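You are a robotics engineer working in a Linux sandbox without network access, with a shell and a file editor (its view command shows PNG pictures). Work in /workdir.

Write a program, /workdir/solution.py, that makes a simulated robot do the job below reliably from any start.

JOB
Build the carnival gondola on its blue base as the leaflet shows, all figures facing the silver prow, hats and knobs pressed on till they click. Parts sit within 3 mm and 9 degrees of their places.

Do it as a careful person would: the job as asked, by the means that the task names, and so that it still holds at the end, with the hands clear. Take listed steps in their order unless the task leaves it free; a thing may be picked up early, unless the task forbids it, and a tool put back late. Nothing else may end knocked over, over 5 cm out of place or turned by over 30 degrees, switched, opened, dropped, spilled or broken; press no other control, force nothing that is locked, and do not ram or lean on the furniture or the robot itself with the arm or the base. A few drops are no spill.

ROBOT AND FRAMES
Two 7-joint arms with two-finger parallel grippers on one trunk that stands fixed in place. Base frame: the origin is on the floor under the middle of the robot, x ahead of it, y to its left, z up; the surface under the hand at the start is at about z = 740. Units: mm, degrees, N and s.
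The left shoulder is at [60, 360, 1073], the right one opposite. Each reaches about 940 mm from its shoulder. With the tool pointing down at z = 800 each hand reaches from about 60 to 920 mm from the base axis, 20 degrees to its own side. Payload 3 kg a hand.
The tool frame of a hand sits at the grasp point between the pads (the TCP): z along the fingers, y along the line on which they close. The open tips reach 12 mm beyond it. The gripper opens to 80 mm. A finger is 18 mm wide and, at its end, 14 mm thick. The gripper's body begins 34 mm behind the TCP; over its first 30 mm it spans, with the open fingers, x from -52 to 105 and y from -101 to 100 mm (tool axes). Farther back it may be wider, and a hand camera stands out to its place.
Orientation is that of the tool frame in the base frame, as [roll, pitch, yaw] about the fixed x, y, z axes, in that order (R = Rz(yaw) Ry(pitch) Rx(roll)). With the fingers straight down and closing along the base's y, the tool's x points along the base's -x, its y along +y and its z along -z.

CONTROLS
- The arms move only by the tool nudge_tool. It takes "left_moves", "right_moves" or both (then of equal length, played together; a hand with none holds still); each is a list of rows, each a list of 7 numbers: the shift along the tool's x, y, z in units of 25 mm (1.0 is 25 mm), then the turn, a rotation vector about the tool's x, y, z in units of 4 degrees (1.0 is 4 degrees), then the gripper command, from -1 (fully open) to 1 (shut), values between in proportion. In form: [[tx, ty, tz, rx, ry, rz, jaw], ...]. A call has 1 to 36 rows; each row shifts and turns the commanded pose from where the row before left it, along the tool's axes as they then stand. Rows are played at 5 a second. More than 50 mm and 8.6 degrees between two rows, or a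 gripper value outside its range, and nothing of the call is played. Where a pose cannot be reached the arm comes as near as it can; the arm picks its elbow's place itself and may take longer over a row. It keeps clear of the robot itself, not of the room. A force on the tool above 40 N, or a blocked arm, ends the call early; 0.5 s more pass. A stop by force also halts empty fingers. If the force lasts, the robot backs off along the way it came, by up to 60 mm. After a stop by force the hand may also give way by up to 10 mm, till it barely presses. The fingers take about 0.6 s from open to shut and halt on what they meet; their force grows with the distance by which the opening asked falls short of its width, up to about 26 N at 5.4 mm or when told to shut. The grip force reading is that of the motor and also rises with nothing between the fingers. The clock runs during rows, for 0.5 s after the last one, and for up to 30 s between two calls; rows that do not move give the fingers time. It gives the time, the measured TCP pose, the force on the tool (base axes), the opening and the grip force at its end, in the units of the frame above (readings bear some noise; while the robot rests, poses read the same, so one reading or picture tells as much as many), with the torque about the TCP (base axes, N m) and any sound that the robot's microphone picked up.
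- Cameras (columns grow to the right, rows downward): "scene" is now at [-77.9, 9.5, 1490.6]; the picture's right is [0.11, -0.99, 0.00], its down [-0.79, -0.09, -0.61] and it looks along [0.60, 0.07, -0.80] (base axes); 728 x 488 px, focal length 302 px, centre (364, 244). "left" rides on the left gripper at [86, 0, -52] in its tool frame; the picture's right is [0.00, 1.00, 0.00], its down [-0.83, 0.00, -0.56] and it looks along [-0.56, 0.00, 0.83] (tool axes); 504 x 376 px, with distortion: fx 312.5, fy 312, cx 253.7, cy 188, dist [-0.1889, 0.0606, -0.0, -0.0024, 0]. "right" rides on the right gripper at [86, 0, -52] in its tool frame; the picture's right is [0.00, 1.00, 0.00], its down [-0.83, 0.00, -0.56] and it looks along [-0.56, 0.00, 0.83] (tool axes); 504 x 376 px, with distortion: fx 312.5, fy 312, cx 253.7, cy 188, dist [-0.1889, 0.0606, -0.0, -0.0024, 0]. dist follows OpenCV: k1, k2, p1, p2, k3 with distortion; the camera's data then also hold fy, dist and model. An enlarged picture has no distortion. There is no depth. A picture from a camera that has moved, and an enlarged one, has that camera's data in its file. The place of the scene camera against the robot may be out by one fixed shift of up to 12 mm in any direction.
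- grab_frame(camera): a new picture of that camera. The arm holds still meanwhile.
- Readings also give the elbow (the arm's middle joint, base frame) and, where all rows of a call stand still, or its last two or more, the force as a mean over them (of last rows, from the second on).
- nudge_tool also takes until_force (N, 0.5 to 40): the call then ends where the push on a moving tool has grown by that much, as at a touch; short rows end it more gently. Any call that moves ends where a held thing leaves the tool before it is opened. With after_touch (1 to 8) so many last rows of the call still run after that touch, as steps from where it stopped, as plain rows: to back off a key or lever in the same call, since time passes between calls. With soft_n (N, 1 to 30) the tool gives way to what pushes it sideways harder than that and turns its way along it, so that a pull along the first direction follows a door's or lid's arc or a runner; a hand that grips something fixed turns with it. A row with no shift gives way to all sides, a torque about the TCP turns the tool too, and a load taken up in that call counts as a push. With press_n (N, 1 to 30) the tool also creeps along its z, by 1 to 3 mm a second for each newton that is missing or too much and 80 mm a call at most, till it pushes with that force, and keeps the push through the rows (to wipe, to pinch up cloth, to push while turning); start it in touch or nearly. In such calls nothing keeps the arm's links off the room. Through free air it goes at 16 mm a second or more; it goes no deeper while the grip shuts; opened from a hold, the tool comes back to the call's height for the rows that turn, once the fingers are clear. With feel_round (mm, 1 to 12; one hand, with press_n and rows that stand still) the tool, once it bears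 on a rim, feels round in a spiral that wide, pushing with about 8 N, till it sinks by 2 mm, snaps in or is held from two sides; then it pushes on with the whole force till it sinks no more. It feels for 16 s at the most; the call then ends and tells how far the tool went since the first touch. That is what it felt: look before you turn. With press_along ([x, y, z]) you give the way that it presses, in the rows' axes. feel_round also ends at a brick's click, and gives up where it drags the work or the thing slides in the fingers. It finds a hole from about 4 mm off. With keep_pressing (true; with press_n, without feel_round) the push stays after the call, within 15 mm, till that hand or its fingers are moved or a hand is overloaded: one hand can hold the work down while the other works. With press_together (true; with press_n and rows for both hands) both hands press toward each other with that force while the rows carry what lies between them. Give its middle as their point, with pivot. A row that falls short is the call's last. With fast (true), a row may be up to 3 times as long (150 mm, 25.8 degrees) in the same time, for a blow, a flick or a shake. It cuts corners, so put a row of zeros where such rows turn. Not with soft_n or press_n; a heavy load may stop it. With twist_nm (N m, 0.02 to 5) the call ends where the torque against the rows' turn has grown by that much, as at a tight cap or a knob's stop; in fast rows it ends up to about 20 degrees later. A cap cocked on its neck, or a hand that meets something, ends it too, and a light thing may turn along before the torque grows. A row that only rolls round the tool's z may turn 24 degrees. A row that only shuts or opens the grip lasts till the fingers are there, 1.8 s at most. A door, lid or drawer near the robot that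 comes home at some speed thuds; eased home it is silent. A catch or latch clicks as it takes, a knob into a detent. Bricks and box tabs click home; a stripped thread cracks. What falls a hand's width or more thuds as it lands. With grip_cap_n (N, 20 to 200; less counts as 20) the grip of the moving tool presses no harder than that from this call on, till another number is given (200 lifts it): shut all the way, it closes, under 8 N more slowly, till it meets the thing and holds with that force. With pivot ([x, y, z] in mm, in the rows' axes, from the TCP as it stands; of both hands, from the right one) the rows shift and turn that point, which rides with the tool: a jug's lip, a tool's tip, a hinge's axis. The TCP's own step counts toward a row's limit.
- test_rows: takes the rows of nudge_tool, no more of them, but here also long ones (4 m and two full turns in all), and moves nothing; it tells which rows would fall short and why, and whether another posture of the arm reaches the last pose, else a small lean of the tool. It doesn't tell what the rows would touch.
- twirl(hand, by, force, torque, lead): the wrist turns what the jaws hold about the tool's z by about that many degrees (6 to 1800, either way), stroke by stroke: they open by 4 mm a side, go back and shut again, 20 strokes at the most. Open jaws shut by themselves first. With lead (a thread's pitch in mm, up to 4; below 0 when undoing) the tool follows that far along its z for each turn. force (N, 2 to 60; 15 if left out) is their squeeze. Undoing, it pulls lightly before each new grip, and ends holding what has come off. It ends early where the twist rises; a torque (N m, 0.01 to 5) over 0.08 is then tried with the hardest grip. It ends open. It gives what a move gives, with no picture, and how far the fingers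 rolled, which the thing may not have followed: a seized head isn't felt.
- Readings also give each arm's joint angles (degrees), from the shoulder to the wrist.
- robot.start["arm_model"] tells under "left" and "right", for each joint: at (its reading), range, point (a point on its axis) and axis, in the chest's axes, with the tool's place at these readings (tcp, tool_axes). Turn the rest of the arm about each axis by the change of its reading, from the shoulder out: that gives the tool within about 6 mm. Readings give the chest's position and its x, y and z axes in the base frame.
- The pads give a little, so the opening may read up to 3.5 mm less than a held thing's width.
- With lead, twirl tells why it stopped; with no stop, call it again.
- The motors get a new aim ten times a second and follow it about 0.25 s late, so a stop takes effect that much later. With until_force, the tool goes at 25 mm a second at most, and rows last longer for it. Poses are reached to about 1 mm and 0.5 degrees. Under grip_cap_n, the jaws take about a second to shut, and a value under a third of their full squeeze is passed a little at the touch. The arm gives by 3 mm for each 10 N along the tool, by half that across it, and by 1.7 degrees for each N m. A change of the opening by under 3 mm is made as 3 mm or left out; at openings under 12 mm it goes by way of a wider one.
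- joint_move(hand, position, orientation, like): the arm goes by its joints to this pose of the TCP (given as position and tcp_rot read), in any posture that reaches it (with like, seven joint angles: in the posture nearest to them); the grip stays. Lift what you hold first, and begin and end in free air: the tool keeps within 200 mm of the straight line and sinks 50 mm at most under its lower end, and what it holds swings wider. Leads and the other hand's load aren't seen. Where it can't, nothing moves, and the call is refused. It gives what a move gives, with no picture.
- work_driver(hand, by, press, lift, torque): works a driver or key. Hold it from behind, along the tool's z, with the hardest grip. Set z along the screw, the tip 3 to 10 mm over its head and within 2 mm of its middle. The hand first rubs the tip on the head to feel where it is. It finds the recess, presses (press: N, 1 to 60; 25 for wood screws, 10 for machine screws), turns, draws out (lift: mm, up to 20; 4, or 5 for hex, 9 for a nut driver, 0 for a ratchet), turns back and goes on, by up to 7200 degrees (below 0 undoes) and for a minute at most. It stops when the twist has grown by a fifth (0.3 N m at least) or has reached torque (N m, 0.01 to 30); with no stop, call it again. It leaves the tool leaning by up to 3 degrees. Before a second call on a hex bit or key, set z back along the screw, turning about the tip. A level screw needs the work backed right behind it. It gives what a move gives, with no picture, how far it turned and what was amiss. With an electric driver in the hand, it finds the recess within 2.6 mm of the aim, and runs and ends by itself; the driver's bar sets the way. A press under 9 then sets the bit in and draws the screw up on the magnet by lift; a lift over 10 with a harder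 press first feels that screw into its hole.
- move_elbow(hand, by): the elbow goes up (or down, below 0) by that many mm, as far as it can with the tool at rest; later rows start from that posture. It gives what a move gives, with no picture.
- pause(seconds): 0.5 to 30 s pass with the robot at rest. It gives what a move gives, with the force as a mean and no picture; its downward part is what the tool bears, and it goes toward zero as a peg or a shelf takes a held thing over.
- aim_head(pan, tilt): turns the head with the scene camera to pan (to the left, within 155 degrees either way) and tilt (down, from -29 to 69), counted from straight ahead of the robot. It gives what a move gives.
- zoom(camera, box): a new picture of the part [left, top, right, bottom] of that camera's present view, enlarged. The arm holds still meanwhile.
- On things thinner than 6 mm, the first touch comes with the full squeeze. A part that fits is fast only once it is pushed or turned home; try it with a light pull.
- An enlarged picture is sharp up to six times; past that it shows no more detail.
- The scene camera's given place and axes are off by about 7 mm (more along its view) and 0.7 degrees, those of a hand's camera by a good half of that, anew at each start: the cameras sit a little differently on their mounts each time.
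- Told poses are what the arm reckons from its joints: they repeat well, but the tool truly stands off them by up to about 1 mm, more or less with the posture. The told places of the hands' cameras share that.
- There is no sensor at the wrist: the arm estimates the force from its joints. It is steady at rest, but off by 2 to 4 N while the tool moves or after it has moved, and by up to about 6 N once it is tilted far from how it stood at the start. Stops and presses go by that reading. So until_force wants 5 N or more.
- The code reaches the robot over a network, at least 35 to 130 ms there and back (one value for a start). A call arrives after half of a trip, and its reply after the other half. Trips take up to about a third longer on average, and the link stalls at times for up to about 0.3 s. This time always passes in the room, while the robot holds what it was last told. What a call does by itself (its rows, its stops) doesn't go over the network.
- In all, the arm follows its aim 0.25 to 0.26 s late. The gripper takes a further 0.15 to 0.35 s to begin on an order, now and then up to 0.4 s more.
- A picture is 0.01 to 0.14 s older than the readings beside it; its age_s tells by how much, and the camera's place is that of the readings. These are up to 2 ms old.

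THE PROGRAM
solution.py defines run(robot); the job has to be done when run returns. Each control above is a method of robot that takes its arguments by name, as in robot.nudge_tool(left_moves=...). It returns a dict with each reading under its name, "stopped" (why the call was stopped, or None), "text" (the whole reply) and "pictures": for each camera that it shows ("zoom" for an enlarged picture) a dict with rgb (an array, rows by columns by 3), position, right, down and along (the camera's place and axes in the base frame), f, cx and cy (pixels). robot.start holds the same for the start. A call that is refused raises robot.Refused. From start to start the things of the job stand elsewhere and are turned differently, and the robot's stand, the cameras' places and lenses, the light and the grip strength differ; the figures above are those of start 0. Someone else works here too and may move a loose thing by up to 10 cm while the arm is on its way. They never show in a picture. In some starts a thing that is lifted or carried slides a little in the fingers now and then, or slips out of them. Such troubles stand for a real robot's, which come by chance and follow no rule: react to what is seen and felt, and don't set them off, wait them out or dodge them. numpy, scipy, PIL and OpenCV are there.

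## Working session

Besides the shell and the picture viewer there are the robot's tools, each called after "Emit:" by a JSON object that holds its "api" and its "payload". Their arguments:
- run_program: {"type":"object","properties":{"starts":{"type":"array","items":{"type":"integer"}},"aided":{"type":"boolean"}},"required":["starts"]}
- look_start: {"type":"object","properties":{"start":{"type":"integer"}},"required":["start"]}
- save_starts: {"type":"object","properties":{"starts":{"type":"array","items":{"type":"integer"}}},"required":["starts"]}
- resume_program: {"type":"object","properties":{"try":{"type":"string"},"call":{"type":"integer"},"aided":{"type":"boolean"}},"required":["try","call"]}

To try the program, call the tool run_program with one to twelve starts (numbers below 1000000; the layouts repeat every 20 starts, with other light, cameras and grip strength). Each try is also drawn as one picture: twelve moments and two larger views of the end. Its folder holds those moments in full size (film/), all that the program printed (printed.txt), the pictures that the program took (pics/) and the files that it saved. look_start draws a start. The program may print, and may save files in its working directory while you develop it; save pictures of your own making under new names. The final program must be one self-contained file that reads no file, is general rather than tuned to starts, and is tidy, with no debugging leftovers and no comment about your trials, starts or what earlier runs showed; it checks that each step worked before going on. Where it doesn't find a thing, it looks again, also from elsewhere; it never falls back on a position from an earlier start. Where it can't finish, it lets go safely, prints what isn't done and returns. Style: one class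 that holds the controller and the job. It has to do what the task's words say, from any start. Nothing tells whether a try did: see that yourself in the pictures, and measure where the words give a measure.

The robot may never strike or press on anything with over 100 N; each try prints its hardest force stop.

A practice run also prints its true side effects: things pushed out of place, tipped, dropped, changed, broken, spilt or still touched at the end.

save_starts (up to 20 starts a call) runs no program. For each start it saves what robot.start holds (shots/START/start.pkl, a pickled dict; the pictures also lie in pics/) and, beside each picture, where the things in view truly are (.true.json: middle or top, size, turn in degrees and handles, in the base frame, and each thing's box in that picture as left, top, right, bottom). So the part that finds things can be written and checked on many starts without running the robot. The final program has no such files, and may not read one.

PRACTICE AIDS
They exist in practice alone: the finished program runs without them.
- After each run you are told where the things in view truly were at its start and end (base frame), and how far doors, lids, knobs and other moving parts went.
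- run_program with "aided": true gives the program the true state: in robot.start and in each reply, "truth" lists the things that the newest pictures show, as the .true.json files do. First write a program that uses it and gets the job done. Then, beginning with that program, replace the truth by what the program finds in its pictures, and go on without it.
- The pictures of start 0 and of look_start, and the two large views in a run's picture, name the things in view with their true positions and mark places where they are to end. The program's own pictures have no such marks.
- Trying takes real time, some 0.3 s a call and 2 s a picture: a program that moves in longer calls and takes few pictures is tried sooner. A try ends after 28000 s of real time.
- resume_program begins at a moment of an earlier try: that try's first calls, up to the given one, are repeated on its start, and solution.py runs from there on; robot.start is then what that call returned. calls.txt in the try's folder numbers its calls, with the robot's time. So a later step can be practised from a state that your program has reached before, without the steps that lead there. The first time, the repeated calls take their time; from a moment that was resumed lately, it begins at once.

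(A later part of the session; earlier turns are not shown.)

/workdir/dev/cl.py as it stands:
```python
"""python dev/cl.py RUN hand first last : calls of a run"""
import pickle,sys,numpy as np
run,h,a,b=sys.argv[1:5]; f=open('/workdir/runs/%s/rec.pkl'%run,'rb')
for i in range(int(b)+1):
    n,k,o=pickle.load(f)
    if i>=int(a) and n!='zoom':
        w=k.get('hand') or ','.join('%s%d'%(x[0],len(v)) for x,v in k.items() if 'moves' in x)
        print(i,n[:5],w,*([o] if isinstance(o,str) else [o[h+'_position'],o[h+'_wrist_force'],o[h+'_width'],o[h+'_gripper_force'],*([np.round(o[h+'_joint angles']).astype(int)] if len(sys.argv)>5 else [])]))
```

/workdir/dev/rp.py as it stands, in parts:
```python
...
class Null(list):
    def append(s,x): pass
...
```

```bash
cd /workdir && sed -n 60,78p runs/033_start244/log.txt | cut -c1-300; ls runs/033_start244/film runs/033_start244/pics | head -40; ls runs/033_start244/pics | wc -l; tail -c 1500 runs/033_start244/printed.txt | tr -s ' '
```

```text
   size_up 1.00 [0.78 0.82 0.65 0.71 0.58 0.78 0.67 0.79] moved [-0.26 -0.16  0.27 -0.73  1.59  0.21] drift [ 0.77 -0.75 -0.14] rel [-0.74 -0.35  0.6  -0.75  1.37 -0.02] par [ 1.03 -0.02  0.39  0.44  0.25  0.3 ]
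   DONE comb 0.44 1.6 t 325.6
PLAN seat direct left 0.4 53 53 tilts [0, 0] call 229
   pregrasp 0.01 [ 0.19 -0.68 -1.98]
Trouble: the seat is not where it was
   base [633.82 -20.   765.29  -0.     0.   -89.93] [0.75 0.76]
   inspect seat 2 0.21 [458.46  89.69 754.53  15.91  13.54 176.16] 
   inspect seat 3 0.17 [ 455.2    92.4   753.03  -21.08   -1.08 -173.57] 
   spot seat [0.04 0.79]
   inspect seat 2 0.94 [488.7   96.08 749.76  -0.07   0.38   5.09] 
PLAN seat direct left 0.39 53 53 tilts [0, 0] call 279
   pregrasp 1.07 [0.2  0.62 1.4 ]
   grip 6.4 5.7 [-0.23 -0.02 -0.36  0.01  0.22  0.34]
   # 294 nudge_tool ['the right wrist leant on something, up to 5 N']
   # 295 nudge_tool ['the right wrist leant on something, up to 5 N', 'heard: thud, thud']
Trouble: SABOTAGE seat
   base [633.3  -19.72 766.62  -0.     0.   -89.93] [0.76 0.77]
   spot seat [0.05 0.08 0.08 0.06 0.04 0.03 0.42 0.41 0.28 0.38 0.06]
   inspect seat 2 0.3 [628.89 -45.3  795.46 -97.82 100.02  43.21] 
runs/033_start244/film:
00_0s.png
01_47s.png
02_123s.png
03_197s.png
04_313s.png
05_504s.png
06_853s.png
07_1081s.png
08_1368s.png
09_1749s.png
10_2192s.png
11_2659s.png

runs/033_start244/pics:
000_left.json
000_left.png
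000_right.json
000_right.png
000_scene.json
000_scene.png
001_zoom.json
001_zoom.png
009_zoom.json
009_zoom.png
012_zoom.json
012_zoom.png
016_zoom.json
016_zoom.png
017_zoom.json
017_zoom.png
020_zoom.json
020_zoom.png
021_zoom.json
021_zoom.png
022_zoom.json
022_zoom.png
034_zoom.json
034_zoom.png
037_zoom.json
754
 
```

```bash
cd /workdir && grep -n -B8 -A14 "REFUSED 463" runs/033_start247/log.txt | cut -c1-420; python dev/cl.py 033_start247 left 452 475; python dev/cl.py 033_start247 right 452 475
```

```text
100-   size_up 0.97 [0.72 0.71 0.66 0.58] moved [ 0.32  0.07  0.27 -0.36 -0.2   0.03] drift [ 3.32 -0.52  3.  ] rel [-1.24 -0.25 29.95 -0.45 -0.3  -0.01] par [0.98 0.59 0.28 0.05 0.31 0.15]
101-   size_up 0.91 [0.73 0.65 0.69 0.54] moved [ 0.1  -0.01  0.31  0.01  0.03  0.01] drift [ 3.   -0.39  3.18] rel [-0.42  0.62 16.75  0.09  0.09 -0.28] par [1.12 0.53 0.7  0.02 0.45 0.44]
102-   in -0.15 [-0.24 -0.56  0.15  0.09  0.01  0.28] [-1.9, 0.0, 3.1]
103-   size_up 0.84 [0.68 0.6  0.66 0.61] moved [-0.4   0.62 -0.24  0.16 -0.74 -0.25] drift [ 0.81 -1.01  1.14] rel [-0.32  0.3  -0.11  0.19 -0.7  -0.3 ] par [ 1.03  0.85  0.58 -0.01  0.41  0.49]
104-   DONE lady 0.67 0.8 t 719.5
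105-PLAN gentleman direct right 0.03 37 37 tilts [0, 0] call 453
106-   pregrasp 0.97 [0.36 0.15 0.97]
107-   grip 15.3 17 [-0.03  0.26 -0.02 -0.16 -0.22  0.04]
108:   REFUSED 463 joint_move it found no way there; nothing moved
109-   # 464 nudge_tool ['left hand out of reach, approached as far as the arm can: row 8 (row 8: the arm would meet the other arm; short by 18.0 mm and 4.0 degrees)']
110-Trouble: the arm fell short
111-   # 469 nudge_tool ["stopped in row 15 (right hand): the force on the tool changed by as much as was asked; the commanded pose now lies on the row's line, as far along as the tool got"]
112-   base [533.31 -20.41 765.63  -0.     0.   -90.04] [0.75 0.74]
113-   inspect gentleman 2 0.94 [ 343.08   80.54  749.09   -0.07    0.03 -119.55] 
114-PLAN gentleman direct right 0.04 37 37 tilts [0, 0] call 485
115-   pregrasp 0.98 [-0.15  0.09  0.92]
116-   grip 15.3 17 [-0.14 -0.38 -0.1   0.25 -0.19 -0.27]
117-   size_up 0.85 [0.67 0.61 0.55 0.54] moved [ 0.51  0.51  0.59 -0.37 -0.5   0.29] drift [-0.87 -2.59  0.28] rel [ 0.14  0.38 29.49 -0.58 -0.34  0.44] par [ 0.62  0.26  1.11  0.02 -0.01 -0.31]
118-   size_up 0.87 [0.67 0.65 0.53 0.57] moved [-0.11 -0.12  0.15 -0.01 -0.06 -0.04] drift [-1.09 -2.91 -0.08] rel [ 0.22  0.07 17.47  0.18 -0.13  0.06] par [ 0.43  0.28  0.98 -0.05  0.01 -0.38]
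119-   in 0.27 [ 0.15 -0.08 -0.26  0.03  0.22 -0.07] [0.2, 1.0, 2.7]
120-   size_up 0.79 [0.69 0.56 0.62 0.59] moved [-0.01  0.1   0.21  0.33 -0.1  -0.02] drift [-0.84 -2.08  0.47] rel [ 0.12  0.19 -0.08  0.31 -0.13 -0.  ] par [ 0.3   0.19  1.26 -0.03  0.04 -0.4 ]
121-   DONE gentleman 0.11 0.3 t 813.7
122-PLAN straw hat direct right 0.1 35 35 tilts [0, 0] call 511
454 nudge r2 [715.4, 70.3, 1010.7] [-0.2, -1.2, 0.0] 79.6 0.1
455 nudge r1 [715.6, 70.5, 1010.5] [1.3, -0.7, 0.5] 79.6 0.1
456 joint right [715.4, 70.6, 1010.7] [-1.6, -0.3, 1.2] 79.6 0.0
457 nudge r5 [715.3, 70.3, 1010.7] [-1.3, -0.7, 0.5] 79.6 0.0
458 pause  [715.4, 70.4, 1010.7] [-1.2, -0.7, 0.6] 79.6 0.1
460 nudge r12 [715.4, 70.4, 1010.7] [-1.3, -1.1, 0.6] 79.6 0.1
461 nudge r2 [715.4, 70.3, 1010.7] [-1.4, -0.7, 0.5] 79.6 0.1
462 nudge r9 [715.4, 70.4, 1010.6] [-0.6, -1.2, 0.8] 79.6 0.0
463 joint left it found no way there; nothing moved
464 nudge l13 [629.4, 176.8, 1023.5] [-0.3, -0.9, 2.7] 79.6 0.1
465 nudge r2 [629.6, 177.0, 1023.2] [0.3, -2.3, 2.1] 79.6 0.0
466 joint right [629.8, 176.5, 1023.2] [0.2, -1.5, 0.1] 79.6 0.2
467 joint right [629.8, 176.5, 1023.1] [-0.5, -2.1, 0.2] 79.6 0.1
468 nudge r4 [629.8, 176.7, 1023.2] [-0.6, -2.1, 0.1] 79.6 0.1
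469 nudge r15 [629.9, 176.7, 1023.2] [-0.7, -2.1, 0.3] 79.6 0.1
470 nudge r2 [629.9, 176.7, 1023.2] [-0.5, -2.2, 0.2] 79.6 0.0
471 nudge r7 [629.9, 176.7, 1023.2] [-0.6, -2.1, 0.3] 79.6 0.1
472 nudge r1 [629.9, 176.7, 1023.1] [0.7, -2.3, 0.1] 79.6 0.0
473 joint right [629.8, 176.6, 1023.2] [0.9, -0.1, 0.2] 79.6 0.1
474 nudge r2 [629.8, 176.6, 1023.2] [0.8, -0.2, 0.2] 79.6 0.1
475 pause  [629.8, 176.6, 1023.2] [0.8, -0.2, 0.0] 79.6 0.0
454 nudge r2 [525.6, 13.5, 852.7] [-0.3, 0.4, 0.0] 37.1 0.2
455 nudge r1 [525.8, 13.2, 875.4] [-1.2, 0.3, 0.1] 37.1 0.0
456 joint right [508.4, 226.3, 876.2] [0.0, -0.6, 0.0] 37.1 0.0
457 nudge r5 [508.7, 226.4, 821.3] [0.0, 0.6, 0.6] 37.1 0.0
458 pause  [508.7, 226.4, 821.6] [0.2, 0.7, 0.2] 37.1 0.1
460 nudge r12 [508.7, 226.6, 789.7] [-1.1, 0.7, 0.8] 37.1 0.2
461 nudge r2 [508.7, 226.6, 789.7] [-1.1, 0.7, 0.9] 15.3 42.1
462 nudge r9 [509.1, 226.4, 832.1] [-0.3, 1.2, -0.2] 15.3 42.2
463 joint left it found no way there; nothing moved
464 nudge l13 [509.0, 226.5, 831.9] [-0.4, 0.3, 0.3] 15.3 42.1
465 nudge r2 [509.0, 226.0, 857.6] [-0.2, 1.9, 0.2] 15.3 41.5
466 joint right [425.1, 153.2, 857.9] [-1.5, 0.5, 0.2] 15.3 41.9
467 joint right [342.9, 80.2, 858.6] [-1.1, -0.3, 1.4] 15.3 41.8
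468 nudge r4 [343.3, 80.6, 814.7] [-1.7, 0.9, 1.0] 15.3 42.0
469 nudge r15 [342.8, 81.1, 790.1] [-0.2, -0.5, 1.5] 15.3 41.8
470 nudge r2 [342.8, 81.1, 790.1] [-0.2, -0.6, 1.6] 31.3 0.2
471 nudge r7 [342.6, 80.0, 817.9] [-0.3, 1.7, -0.1] 31.3 0.0
472 nudge r1 [342.7, 79.9, 829.3] [-1.2, 0.2, 1.5] 31.3 0.2
473 joint right [388.5, 25.5, 1037.3] [-0.1, 1.0, 0.5] 31.3 0.1
474 nudge r2 [388.5, 25.6, 1037.3] [-0.1, 1.0, 0.6] 79.9 0.0
475 pause  [388.5, 25.6, 1037.3] [-0.1, 1.0, 0.6] 79.9 0.1
```

```bash
cd /workdir && grep -n -A22 "PLAN oar" runs/033_start248/log.txt | cut -c1-330; grep -n -A26 "PLAN blue pole" runs/033_start248/log.txt | cut -c1-330 | head -50
```

```text
131:PLAN oar direct right 2.53 24 12 tilts [20, 23] call 595
132-   pregrasp 0.9 [ 0.02 -0.28  0.36]
133-   grip 3.3 4 [ 0.58 -0.21 -0.61 -0.13 -0.07 -0.27]
134-   size_up 0.81 [0.7  0.76 0.74 0.8  0.82 0.75 0.86 0.9 ] moved [ 0.52 -0.35  0.4  -0.66 -0.36 -0.17] drift [-1.13 -0.76 -0.4 ] rel [ 1.23 -0.11 32.1  -0.73 -0.4  -0.4 ] par [ 0.33 -0.28  0.08  0.1  -0.03  0.03]
135-   size_up 0.69 [0.73 0.73 0.57 0.55 0.82 0.69 0.78 0.72] moved [ 1.19  0.28  1.47  0.99 -0.17  1.04] drift [-12.44  -8.28  -1.76] rel [-0.9  -0.49 17.51  0.51 -0.06  0.8 ] par [ 2.77  0.04  2.87  0.41 -0.03  0.39]
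136-   # 629 nudge_tool ["stopped in row 13 (right hand): the force on the tool changed by as much as was asked; the commanded pose now lies on the row's line, as far along as the tool got"]
137-   in 10.51 [ 4.34  0.09 -9.62  0.06  0.07 -0.28] [-0.6, 0.0, 0.9]
138-   size_up 0.80 [0.72 0.74 0.7  0.8  0.8  0.74 0.84 0.89] moved [-1.29 -0.42 -1.44 -1.06  0.23 -1.09] drift [-0.52 -0.16 -0.46] rel [ 0.92 -0.05 28.98 -0.77  0.19 -0.92] par [ 0.09 -0.08  0.25  0.07 -0.06 -0.  ]
139-   size_up 0.77 [0.73 0.76 0.7  0.69 0.83 0.68 0.83 0.88] moved [ 0.01  0.07 -0.02 -0.18  0.01 -0.21] drift [-1.35 -0.86 -0.79] rel [-0.27  0.18 18.96 -0.43  0.2  -0.68] par [ 0.38 -0.27  0.14  0.11 -0.05  0.07]
140-   # 643 nudge_tool ["stopped in row 14 (right hand): the force on the tool changed by as much as was asked; the commanded pose now lies on the row's line, as far along as the tool got"]
141-   in 10.2 [ 3.58 -0.52 -9.48 -0.04 -0.1   0.19] [-0.6, 0.0, 1.8]
142-   size_up 0.80 [0.72 0.76 0.73 0.79 0.83 0.77 0.85 0.89] moved [-0.04  0.14 -0.    0.15 -0.    0.17] drift [-0.65 -0.13 -0.49] rel [-0.56  0.1  27.93  0.2   0.14  0.01] par [ 0.27 -0.13  0.1   0.09 -0.1   0.04]
143-   size_up 0.75 [0.67 0.76 0.73 0.72 0.85 0.74 0.83 0.88] moved [ 0.05 -0.2   0.24 -0.03 -0.01 -0.04] drift [-1.37 -0.28 -0.68] rel [-0.64  0.03 18.81  0.13  0.13 -0.05] par [ 0.19 -0.36  0.27  0.14 -0.1   0.05]
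144-   # 657 nudge_tool ["stopped in row 13 (right hand): the force on the tool changed by as much as was asked; the commanded pose now lies on the row's line, as far along as the tool got"]
145-   in 11.87 [  3.39  -0.67 -11.27   0.04  -0.23  -0.  ] [-1.5, -0.2, 1.6]
146-   size_up 0.83 [0.71 0.76 0.78 0.75 0.79 0.76 0.84 0.9 ] moved [-0.13  0.12 -0.14  0.06  0.12  0.06] drift [-0.59 -0.55 -0.15] rel [ 0.1  -0.43 27.28  0.11 -0.12  0.12] par [ 0.39  0.03  0.3   0.12 -0.13  0.11]
147-   size_up 0.78 [0.7  0.75 0.78 0.77 0.85 0.71 0.86 0.89] moved [ 0.15 -0.02  0.06 -0.02 -0.01 -0.02] drift [-1.06 -0.68 -0.73] rel [-0.   -0.44 18.97  0.02 -0.1   0.07] par [ 0.33  0.02  0.18  0.18 -0.16  0.15]
148-   in -1.27 [-0.55  0.2   1.14  0.05  0.   -0.05] [-0.5, 0.5, 2.1]
149-   size_up 0.65 [0.68 0.82 0.8  0.83 0.89 0.85 0.81 0.86] moved [-0.03 -0.32 -0.18 -0.51  1.95 -0.29] drift [-1.64 -1.07 -0.37] rel [-0.45 -0.29 -0.74 -0.52  1.98 -0.3 ] par [ 0.75 -0.02  0.74  0.19 -0.19  0.15]
150-   DONE oar 1.94 2.1 t 1205.0
151-PLAN red pole direct right 0.0 31 31 tilts [0, 0] call 678
152-   pregrasp 1.08 [-0.18 -0.09  0.64]
153-   grip 10.7 11 [-0.54 -0.28  0.21 -0.01 -0.15 -0.03]
159:PLAN blue pole direct right 0.07 31 31 tilts [0, 0] call 717
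160-   pregrasp 1.15 [-0.08 -0.32  0.58]
161-   grip 10.7 11 [ 0.11 -0.13  0.18 -0.08 -0.07 -0.13]
162-   size_up 0.74 [0.43 0.47 0.54 0.48 0.71 0.77 0.85 0.82] moved [-0.09 -0.04 10.7   0.1   0.12 -0.11] drift [-0.67  0.12 -0.76] rel [-0.43 -0.09 43.39  0.09  0.21  0.  ] par [-0.05  0.03  0.    0.03 -0.01  0.07]
163-   # 738 nudge_tool ["stopped in row 10 (right hand): the force on the tool changed by as much as was asked; the commanded pose now lies on the row's line, as far along as the tool got"]
164-   size_up 0.71 [0.41 0.53 0.52 0.59 0.67 0.78 0.8  0.82] moved [-1.2   0.22 -0.95 -0.56  0.6  -0.97] drift [ 1.94 -0.73 -2.7 ] rel [-0.2   0.4  25.57 -0.47  0.79 -0.  ] par [-0.29 -0.1  -0.32  0.02 -0.03  0.07]
165-   # 744 nudge_tool ["stopped in row 6 (right hand): the force on the tool changed by as much as was asked; the commanded pose now lies on the row's line, as far along as the tool got"]
166-   in 25.57 [ -0.83   0.41 -25.56  -0.14   0.58   0.43] [-0.5, 1.3, 0.4]
167-   size_up 0.75 [0.41 0.51 0.57 0.55 0.63 0.75 0.63 0.57] moved [ 0.3  -0.33  1.03  0.23  0.15  0.3 ] drift [ 1.08 -1.58 -1.38] rel [ 0.17 -0.27 28.81  0.41 -0.01 -0.  ] par [ 0.13 -0.34  0.27  0.08 -0.07  0.08]
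168-   # 752 nudge_tool ["stopped in row 5 (right hand): the force on the tool changed by as much as was asked; the commanded pose now lies on the row's line, as far along as the tool got"]
169-   size_up 0.75 [0.45 0.52 0.54 0.59 0.68 0.78 0.67 0.6 ] moved [-0.87 -0.81  1.14 -0.41  0.58  1.05] drift [ 1.89 -2.99 -2.03] rel [-0.77 -0.22 27.13 -0.22  0.01  0.  ] par [ 0.15 -0.18  0.18  0.02 -0.1   0.03]
170-   # 758 nudge_tool ["stopped in row 6 (right hand): the force on the tool changed by as much as was asked; the commanded pose now lies on the row's line, as far along as the tool got"]
171-   in 27.13 [ -0.84  -0.43 -27.11   0.04   0.55  -0.42] [-1.2, 1.3, -0.8]
172-   size_up 0.80 [0.42 0.49 0.62 0.57 0.66 0.77 0.8  0.78] moved [ 0.97  0.6  -0.97  0.44 -0.79  1.66] drift [ 0.8  -0.44 -1.3 ] rel [-0.6  -0.05 27.65  0.23 -0.62  0.  ] par [-0.    0.18 -0.21  0.08  0.    0.07]
173-   # 766 nudge_tool ["stopped in row 5 (right hand): the force on the tool changed by as much as was asked; the commanded pose now lies on the row's line, as far along as the tool got"]
174-   size_up 0.78 [0.42 0.51 0.6  0.56 0.68 0.77 0.8  0.78] moved [-0.18  0.05 -0.25 -0.3  -0.08 -0.08] drift [ 1.22 -0.16 -1.7 ] rel [-0.57  0.19 26.31 -0.17  0.12  0.  ] par [-0.25  0.06 -0.42  0.09  0.06  0.06]
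175-   # 772 nudge_tool ["stopped in row 6 (right hand): the force on the tool changed by as much as was asked; the commanded pose now lies on the row's line, as far along as the tool got"]
176-   in 26.41 [ -0.27   0.87 -26.41   0.14   0.2   -0.1 ] [-0.6, 0.5, 0.9]
177-   size_up 0.72 [0.42 0.51 0.52 0.52 0.67 0.76 0.84 0.81] moved [ 0.57  0.33  0.06  0.32 -0.04 -1.09] drift [ 0.16 -0.62 -1.61] rel [ 0.41  0.17 28.03  0.65 -0.27  0.  ] par [-0.19 -0.12  0.12  0.07 -0.03  0.04]
178-   # 780 nudge_tool ["stopped in row 5 (right hand): the force on the tool changed by as much as was asked; the commanded pose now lies on the row's line, as far along as the tool got"]
179-   size_up 0.70 [0.41 0.51 0.51 0.53 0.67 0.79 0.81 0.77] moved [-0.83  0.64 -1.05 -0.29  0.54 -1.55] drift [ 1.52 -0.31 -1.87] rel [-0.22  0.4  25.06 -0.35 -0.06 -0.  ] par [-0.25  0.03 -0.17 -0.1  -0.12  0.02]
180-   # 786 nudge_tool ["stopped in row 6 (right hand): the force on the tool changed by as much as was asked; the commanded pose now lies on the row's line, as far along as the tool got"]
181-   in 25.06 [ -0.36   0.84 -25.07   0.21   0.21   1.04] [-1.0, 1.0, 0.1]
182-Trouble: the blue pole does not go in
183-   # 796 nudge_tool ["stopped in row 3 (right hand): the force on the tool changed by as much as was asked; the commanded pose now lies on the row's line, as far along as the tool got"]
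184-   base [533.68 -19.79 764.57  -0.     0.   -89.91] [0.74 0.72]
185-   inspect blue pole 2 1.05 [403.65 298.53 750.69   0.07  -0.02 107.32] 
186:PLAN blue pole direct right 0.0 31 31 tilts [0, 0] call 812
187-   pregrasp 1.08 [ 0.26 -0.1   0.39]
188-   grip 10.7 11 [ 0.45 -0.22  0.28  0.11 -0.08 -0.18]
189-   size_up 1.06 [0.61 0.73 0.69 0.71 0.78 0.94 0.87 0.91] moved [ 0.43 -0.32 -0.22 -0.28  0.2  -4.12] drift [-0.36  0.07 -0.01] rel [ 0.58  0.06 31.92 -0.07 -0.04  0.  ] par [ 0.25 -0.22  0.36 -0.04 -0.13  0.03]
190-   size_up 1.02 [0.59 0.73 0.68 0.69 0.79 0.93 0.88 0.91] moved [-0.34 -0.13  0.03 -0.    0.1  -4.68] drift [ 0.14 -0.21 -0.83] rel [ 0.18  0.18 19.55 -0.26 -0.14  0.  ] par [-0.01 -0.18  0.36 -0.28 -0.25  0.04]
191-   in -0.35 [-0.11  0.36  0.35 -0.09  0.02  0.11] [0.1, 1.0, 1.1]
192-   size_up 1.03 [0.59 0.77 0.69 0.79 0.74 0.93 0.82 0.79] moved [-1.45 -0.06 -0.47 -0.38  0.33  1.83] drift [ 1.57 -3.85 -3.01] rel [-0.94  0.02 -0.24 -0.39  0.24  0.  ] par [ 0.49 -0.27  0.13 -0.32 -0.34 -0.  ]
193-   DONE blue pole 0.85 0.5 t 1461.1
194-PLAN first knob haul right 4.65 45 39 tilts [0, 0] call 847
195-   pregrasp 1.16 [-0.25 -1.64  0.29]
196-   grip 17.8 19 [-0.67 -0.04  0.49 -0.04  0.2   0.18]
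197-   inspect first knob 2 1.04 [ 345.31   70.6   757.62  -25.69 -102.77  -93.69] 
198-PLAN first knob direct right 3.2 34 34 tilts [45, 45] call 875
199-   pregrasp 1.14 [ 0.25 -0.53  0.26]
200-   grip 12.9 14 [ 0.32 -0.3  -0.95  0.06  0.09 -0.36]
201-   size_up 0.98 [0.74 0.79 0.64 0.72] moved [-0.25  0.25  0.16 -0.32  0.77  0.52] drift [-0.43 -0.32 -0.72] rel [-0.57 -0.09 25.02 -0.29  0.37 -0.  ] par [-0.12 -0.02  0.06  0.22  0.27 -0.82]
202-   size_up 0.99 [0.78 0.79 0.79 0.78] moved [-0.01  0.01 -0.04  0.15 -0.22  0.13] drift [-0.42 -0.02 -0.61] rel [-0.38 -0.51 12.14 -0.2  -0.53  0.  ] par [-0.3   0.05  0.14  0.47  0.31 -3.72]
203-   in 0.9 [-0.72 -0.46 -0.52 -0.19 -0.19  0.05] [-0.5, 3.0, 4.9]
204-   # 900 nudge_tool ['heard: snap']
205-   size_up 1.12 [0.84 0.79 0.64 0.73] moved [-0.13 -0.21  1.37 -0.13 -0.28 -1.75] drift [-0.6  -0.54 -0.65] rel [-0.29 -0.24  1.25 -0.33 -0.41 -0.  ] par [-0.16 -0.05  0.26  0.7   0.25 -3.08]
206-   DONE first knob 1.31 0.5 t 1562.1
207-PLAN second knob haul right 3.41 38 38 tilts [0, 0] call 904
208-   pregrasp 1.19 [-0.69 -0.02  0.23]
```

```bash
cd /workdir && ls runs/033_start248/show | grep -i blue; ls runs/033_start248; grep -h "size_up" runs/03[0-3]_start*/log.txt runs/02[5-8]_start*/log.txt | python -c "
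import sys,re
import numpy as np
R=[]
for l in sys.stdin:
    m=[float(x) for x in re.search(r'moved \[(.*?)\]',l).group(1).split()]
    R.append([float(l.split()[1])]+m)
R=np.array(R); d=np.linalg.norm(R[:,1:4],axis=1)
print(len(R)); 
np.set_printoptions(precision=1,suppress=True,linewidth=200)
for r in R[d>4]: print('%.2f'%r[0], r[1:])
"
```

```text
055_bluepole.png
056_bluepole.png
057_bluepole.png
058_bluepole.png
059_bluepole.png
060_bluepole.png
061_bluepole.png
062_bluepole.png
063_bluepole.png
064_bluepole.png
065_bluepole.png
066_bluepole.png
067_bluepole.png
calls.txt
film
film.png
log.txt
pics
printed.txt
rec.pkl
recog
show
solution.py
2579
0.99 [-1.7  0.6 -7.5  1.2  2.4  0.8]
1.10 [ 19.8  13.8   2.6   7.8 -11.7   1.6]
0.74 [ 0.1  0.2  6.5  0.1  0.5 -2.2]
0.73 [-0.1  0.1  6.6  0.  -0.1 -9.2]
0.94 [-0.4  2.1  3.6 -0.1 -0.1  4.3]
0.94 [ 4.1 -0.2 -6.1 -0.1 -2.9 -0. ]
0.92 [ 1.   2.   3.4 -0.1 -0.1  3.8]
0.96 [ 0.6  0.3 -6.  -0.2 -2.1  0.2]
0.74 [-0.1 -0.  10.7  0.1  0.1 -0.1]
0.88 [  4.4   0.2   3.7   0.5 -13.8  -0.2]
0.97 [-0.5  5.9 -2.5  3.7  6.2 -0.1]
0.85 [  3.4   0.6   3.6   0.5 -13.5  -0.6]
0.93 [-0.7  2.2  7.7 -0.2  0.1 -0.8]
0.90 [-0.2  0.2 12.3  0.4 -0.7 -3.2]
0.38 [-0.3  3.1  3.   0.7  5.6 -0.2]
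0.69 [ 3.3 -1.  -2.5 -0.4 -1.3 -0.3]
0.82 [ 3.5  3.  -2.3  3.5 -6.7 -0.1]
0.75 [ 4.1 -0.1 -6.1 -0.2 -4.5 -0.1]
0.80 [-1.2  0.2 -5.5 -0.2  0.9 -1. ]
0.99 [-5.6 -3.5  2.5 -5.5  8.2 -2.9]
1.04 [ 2.7 -0.2  4.  -1.6 -3.3  1.5]
0.16 [ 14.4  -4.2  -3.5 -10.2 -11.7 -12.7]
0.84 [-4.6  0.2  1.3  0.   4.  -0.8]
0.09 [-5.3 -0.2  0.3 -2.2  3.6 -1. ]
0.19 [19.2 -0.3 -3.1  0.9 -9.3 -5.9]
0.11 [-27.5   3.6  11.4   2.6  27.3   1.9]
0.12 [-29.6  -5.7  18.9   1.3  32.6  10.1]
0.11 [-21.1   0.6   6.6   1.6  14.1   4.7]
0.12 [-20.9   0.9   6.3   0.1  10.4   2. ]
0.12 [ 4.2  4.1  5.7  5.8 -5.7  4.6]
0.12 [-0.9  4.5  2.   6.  -2.5  3.5]
0.44 [ 21.8  -2.1   5.   -0.4 -13.    2.3]
0.87 [-8.5 -0.7  1.6 -1.1 13.6 -0.6]
0.77 [-5.5  0.3  0.3  0.3  9.1  0.9]
1.05 [ 4.  -0.1 -0.6  0.9  2.5 -0.8]
```

```bash
cd /workdir && cat src/3_vision.py
```

```text
# ------------------------------------------------------------------------------------------ vision
# A view is a picture with its camera. A body is a mesh with a pose.

TONES = np.array([[1 / 3, 1 / 3, 1 / 3], [1.0, -1.0, 0.0], [0.4, 0.4, -0.8]])  # brightness, redness, yellowness


def make_view(rgb, camera, f, centre, scene=(), **more):
    """scene lists the bodies that may hide things in this view."""
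    packed = rgb.tobytes(), rgb.shape
    return Record(rgb=unpacked(*packed), packed=packed, camera=camera, f=f, centre=centre,
                  size=np.array(rgb.shape[1::-1]), scene=scene, **more)


def unpacked(data, shape):
    return np.frombuffer(data, np.uint8).reshape(shape)


@functools.lru_cache(8)
def tones_and_grain(packed):
    tones = cv2.transform(cv2.GaussianBlur(unpacked(*packed).astype(np.float32), (0, 0), 0.8), TONES)
    return tones, np.median(np.linalg.norm(tones[::4, 2:] - tones[::4, :-2], axis=2)) / 2


def told_camera(picture):
    axes = np.transpose([picture["right"], picture["down"], picture["along"]])
    return frame(Rotation.from_matrix(axes).as_matrix(), picture["position"])


def body_at(body, pose):
    return Record(name=body.name, mesh=body.mesh, pose=pose)


def middle_of(body):
    return apply(body.pose, body.mesh.middle)


def around(body, margin):
    """Points that enclose a body with a margin."""
    return (apply(body.pose, body.mesh.corners)[:, None] + margin * np.r_[np.eye(3), -np.eye(3)]).reshape(-1, 3)


def project(view, points):
    local = apply(inv(view.camera), points)
    return local[..., :2] / np.maximum(local[..., 2:], 1.0) * view.f + view.centre


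def in_picture(view, pixels, border=3):
    return np.all((pixels > border) & (pixels < view.size - 1 - border), axis=-1)


def on_level(view, pixels, z):
    """Where the rays through these pixels meet the level z."""
    flat = (np.asarray(pixels, float) - view.centre) / view.f
    rays = np.concatenate([flat, np.ones_like(flat[..., :1])], -1) @ view.camera[:3, :3].T
    return view.camera[:3, 3] + rays * (z - view.camera[2, 3]) / rays[..., 2:]


def hidden(eye, points, bodies, depth=0.7):
    """Which of the points lie behind one of the bodies, as seen from the eye."""
    covered = np.zeros(len(points), bool)
    if not len(points):
        return covered
    ahead = unit(points.mean(0) - eye)
    across = unit(np.cross(ahead, [0.36, 0.8, 0.48]))
    axes = np.array([across, np.cross(ahead, across), ahead]).T
    local = (points - eye) @ axes
    spots = local[:, :2] / local[:, 2:]
    rays, reach = unit(local), np.linalg.norm(local, axis=1)
    for body in bodies:
        middle = (apply(body.pose, body.mesh.middle) - eye) @ axes
        nearest = rays * np.clip(rays @ middle, 0, reach)[:, None]
        asked = np.flatnonzero(~covered & (np.linalg.norm(nearest - middle, axis=1) < body.mesh.radius))
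        if not len(asked):
            continue
        corners = (apply(body.pose, body.mesh.corners) - eye) @ axes
        nearness = 1 / np.maximum(corners[:, 2], 1.0)
        flat, nearness = (corners[:, :2] * nearness[:, None])[body.mesh.faces], nearness[body.mesh.faces]
        area = cross2(flat[:, 1] - flat[:, 0], flat[:, 2] - flat[:, 0])
        front = (area < -1e-12) & (nearness.max(1) < 1)
        flat, nearness, area = flat[front], nearness[front], area[front]
        low, high, (x, y) = flat.min(1), flat.max(1), spots[asked].T[:, :, None]
        point, face = np.nonzero((x > low[:, 0]) & (x < high[:, 0]) & (y > low[:, 1]) & (y < high[:, 1]))
        point = asked[point]
        spokes = flat[face] - spots[point, None]
        shares = cross2(np.roll(spokes, -1, 1), np.roll(spokes, -2, 1)) / area[face, None]
        before = (shares * nearness[face]).sum(1) * (local[point, 2] - depth) > 1
        covered[point[before & (shares > 1e-4).all(1)]] = True
    return covered


def scene_with(scene, body):
    return [body] + [other for other in scene if other.name != body.name and other.pose is not None]


def outline(view, body, count):
    """Points on the edges of a body that the view should show, their pixels and the edges' normals there."""
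    shape, eye = body.mesh, view.camera[:3, 3]
    sight = unit(apply(inv(body.pose), eye) - shape.corners[shape.faces[:, 0]])
    one, other = ((shape.normals * sight).sum(1) > 0)[shape.sides.T]
    drawn = np.all(shape.paints[shape.sides] != "plain", axis=1)
    ends = apply(body.pose, shape.corners[shape.edges[drawn & ((one != other) | (shape.sharp & one))]])
    spans = ends[:, 1] - ends[:, 0]
    lengths = np.linalg.norm(np.cross(spans, unit(ends.mean(1) - eye)), axis=1) + 1e-9
    pixel = max(np.linalg.norm(middle_of(body) - eye) - shape.radius / 2, 80) / view.f
    marks = np.arange(pixel / 2, lengths.sum(), max(2 * pixel, lengths.sum() / 20000))
    edge = np.searchsorted(np.cumsum(lengths), marks)
    points = ends[edge, 1] - spans[edge] * ((np.cumsum(lengths)[edge] - marks) / lengths[edge])[:, None]
    keep = np.flatnonzero(in_picture(view, project(view, points)))
    keep = keep[np.linspace(0, len(keep) - 1, min(count, len(keep))).astype(int)]
    keep = keep[~hidden(eye, points[keep], scene_with(view.scene, body))]
    pixels = project(view, points[keep])
    tangents = unit(project(view, points[keep] + unit(spans[edge[keep]])) - pixels)
    return points[keep], pixels, tangents[:, ::-1] * [1, -1]


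def nearest_edges(view, pixels, normals, reach):
    """How far along each normal the picture has an edge (pixels), and how clear it is (0 to 1)."""
    steps = np.arange(-np.ceil(reach) - 2, np.ceil(reach) + 2.5)
    tangents = normals[:, ::-1] * [1, -1]
    tones, grain = tones_and_grain(view.packed)
    strips = []
    for side in (-3, -1.5, 0, 1.5, 3):
        at = ((pixels + side * tangents)[:, None] + steps[:, None] * normals[:, None]).astype(np.float32)
        strips.append(cv2.remap(tones, at, None, cv2.INTER_LINEAR, borderMode=cv2.BORDER_REPLICATE))
    profile = np.mean(strips, 0)
    slope = np.linalg.norm(profile[:, 2:] - profile[:, :-2], axis=2) / 2
    askew = np.linalg.norm(strips[3] - strips[1], axis=2)[:, 2:-2] / 3
    before, here, after = slope[:, :-2], slope[:, 1:-1], slope[:, 2:]
    strength = np.maximum(here - askew - 0.5 * grain, 0) * ((here >= before) & (here > after))
    clear = strength / (strength + 0.01 * (profile[:, 2:-2, 0] + 24))
    offsets = steps[2:-2] + np.clip(0.5 * (before - after) / np.minimum(before - 2 * here + after, -1e-9), -0.5, 0.5)
    best = np.argmax(clear * np.exp(-(offsets / reach) ** 2), axis=1)
    rows = np.arange(len(best))
    return offsets[rows, best], clear[rows, best]


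def scale_at(view, point):
    """Pixels for each mm."""
    return view.f / apply(inv(view.camera), point)[..., 2]


def edge_equations(view, body, centre, reach):
    """Linear equations for the twist of a body about a centre that lays its edges on the picture's."""
    points, pixels, normals = outline(view, body, 400)
    if len(points) < 4:
        return np.zeros((0, 6)), np.zeros(0), np.zeros(0), 1.0
    scales = scale_at(view, points)
    reach = max(reach * np.median(scales), 1.6)
    offsets, clear = nearest_edges(view, pixels, normals, reach)
    radial = ((pixels - view.centre) * normals).sum(1) / view.f
    pull = np.c_[normals, -radial] @ view.camera[:3, :3].T * scales[:, None]
    return np.c_[pull, np.cross(points - centre, pull)], offsets, clear, reach


def leeway(mm, degrees):
    """The expected error of a pose, along and about the base axes."""
    return np.r_[np.broadcast_to(mm, 3), np.radians(np.broadcast_to(degrees, 3))]


def fit(views, loose, stands=(), landmarks=lambda view: [], reaches=(2.0, 1.2, 0.7, 0.4, 0.25, 0.25)):
    """Moves bodies and cameras till the meshes lie on the edges in the views.

    loose lists (body, leeway). stands lists (views, leeway) for views whose cameras may move as one,
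    and farther along their line of sight. landmarks gives the bodies in a view whose poses are sure.
    Edges are looked for within the reaches (mm).
    """
    bodies = [body for body, _ in loose]
    centre = middle_of((bodies + landmarks(views[0]))[0])
    slots = {id(view): len(loose) + k for k, (group, _) in enumerate(stands) for view in group}
    depths = [np.zeros(6)] * len(loose)
    depths += [np.r_[10 * unit(centre - group[0].camera[:3, 3]), 0, 0, 0] for group, _ in stands]
    prior = block_diag(*(np.linalg.inv(np.diag(slack ** 2) + np.outer(depth, depth))
                         for (_, slack), depth in zip([*loose, *stands], depths)))
    sights = [(view, k, body) for view in views for k, body in enumerate(bodies + landmarks(view))]
    moved = np.zeros(len(prior))
    for reach in reaches:
        rows, offsets, trust, widths = [], [], [], []
        for view, k, body in sights:
            slopes, offset, clear, width = edge_equations(view, body, centre, reach)
            row = np.zeros((len(offset), len(prior) // 6, 6))
            if k < len(loose):
                row[:, k] = slopes
            if id(view) in slots:
                row[:, slots[id(view)]] = -slopes
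            rows.append(row.reshape(len(offset), len(prior)))
            offsets.append(offset)
            trust.append(clear ** 2)
            widths.append(np.full(len(offset), width))
        rows, offsets, trust, widths = map(np.concatenate, (rows, offsets, trust, widths))
        step = np.zeros(len(prior))
        for narrowing in (1.0, 0.8, 0.6, 0.5, 0.5):
            weights = 0.5 * trust / (1 + ((offsets - rows @ step) / (narrowing * widths)) ** 2) ** 2
            information = rows.T @ (rows * weights[:, None]) + prior
            step = np.linalg.solve(information, rows.T @ (weights * offsets) - prior @ moved)
        moved += step
        for (body, _), twist in zip(loose, step.reshape(-1, 6)):
            body.pose = twisted(body.pose, twist, centre)
        for view in views:
            if id(view) in slots:
                view.camera = twisted(view.camera, step.reshape(-1, 6)[slots[id(view)]], centre)
```

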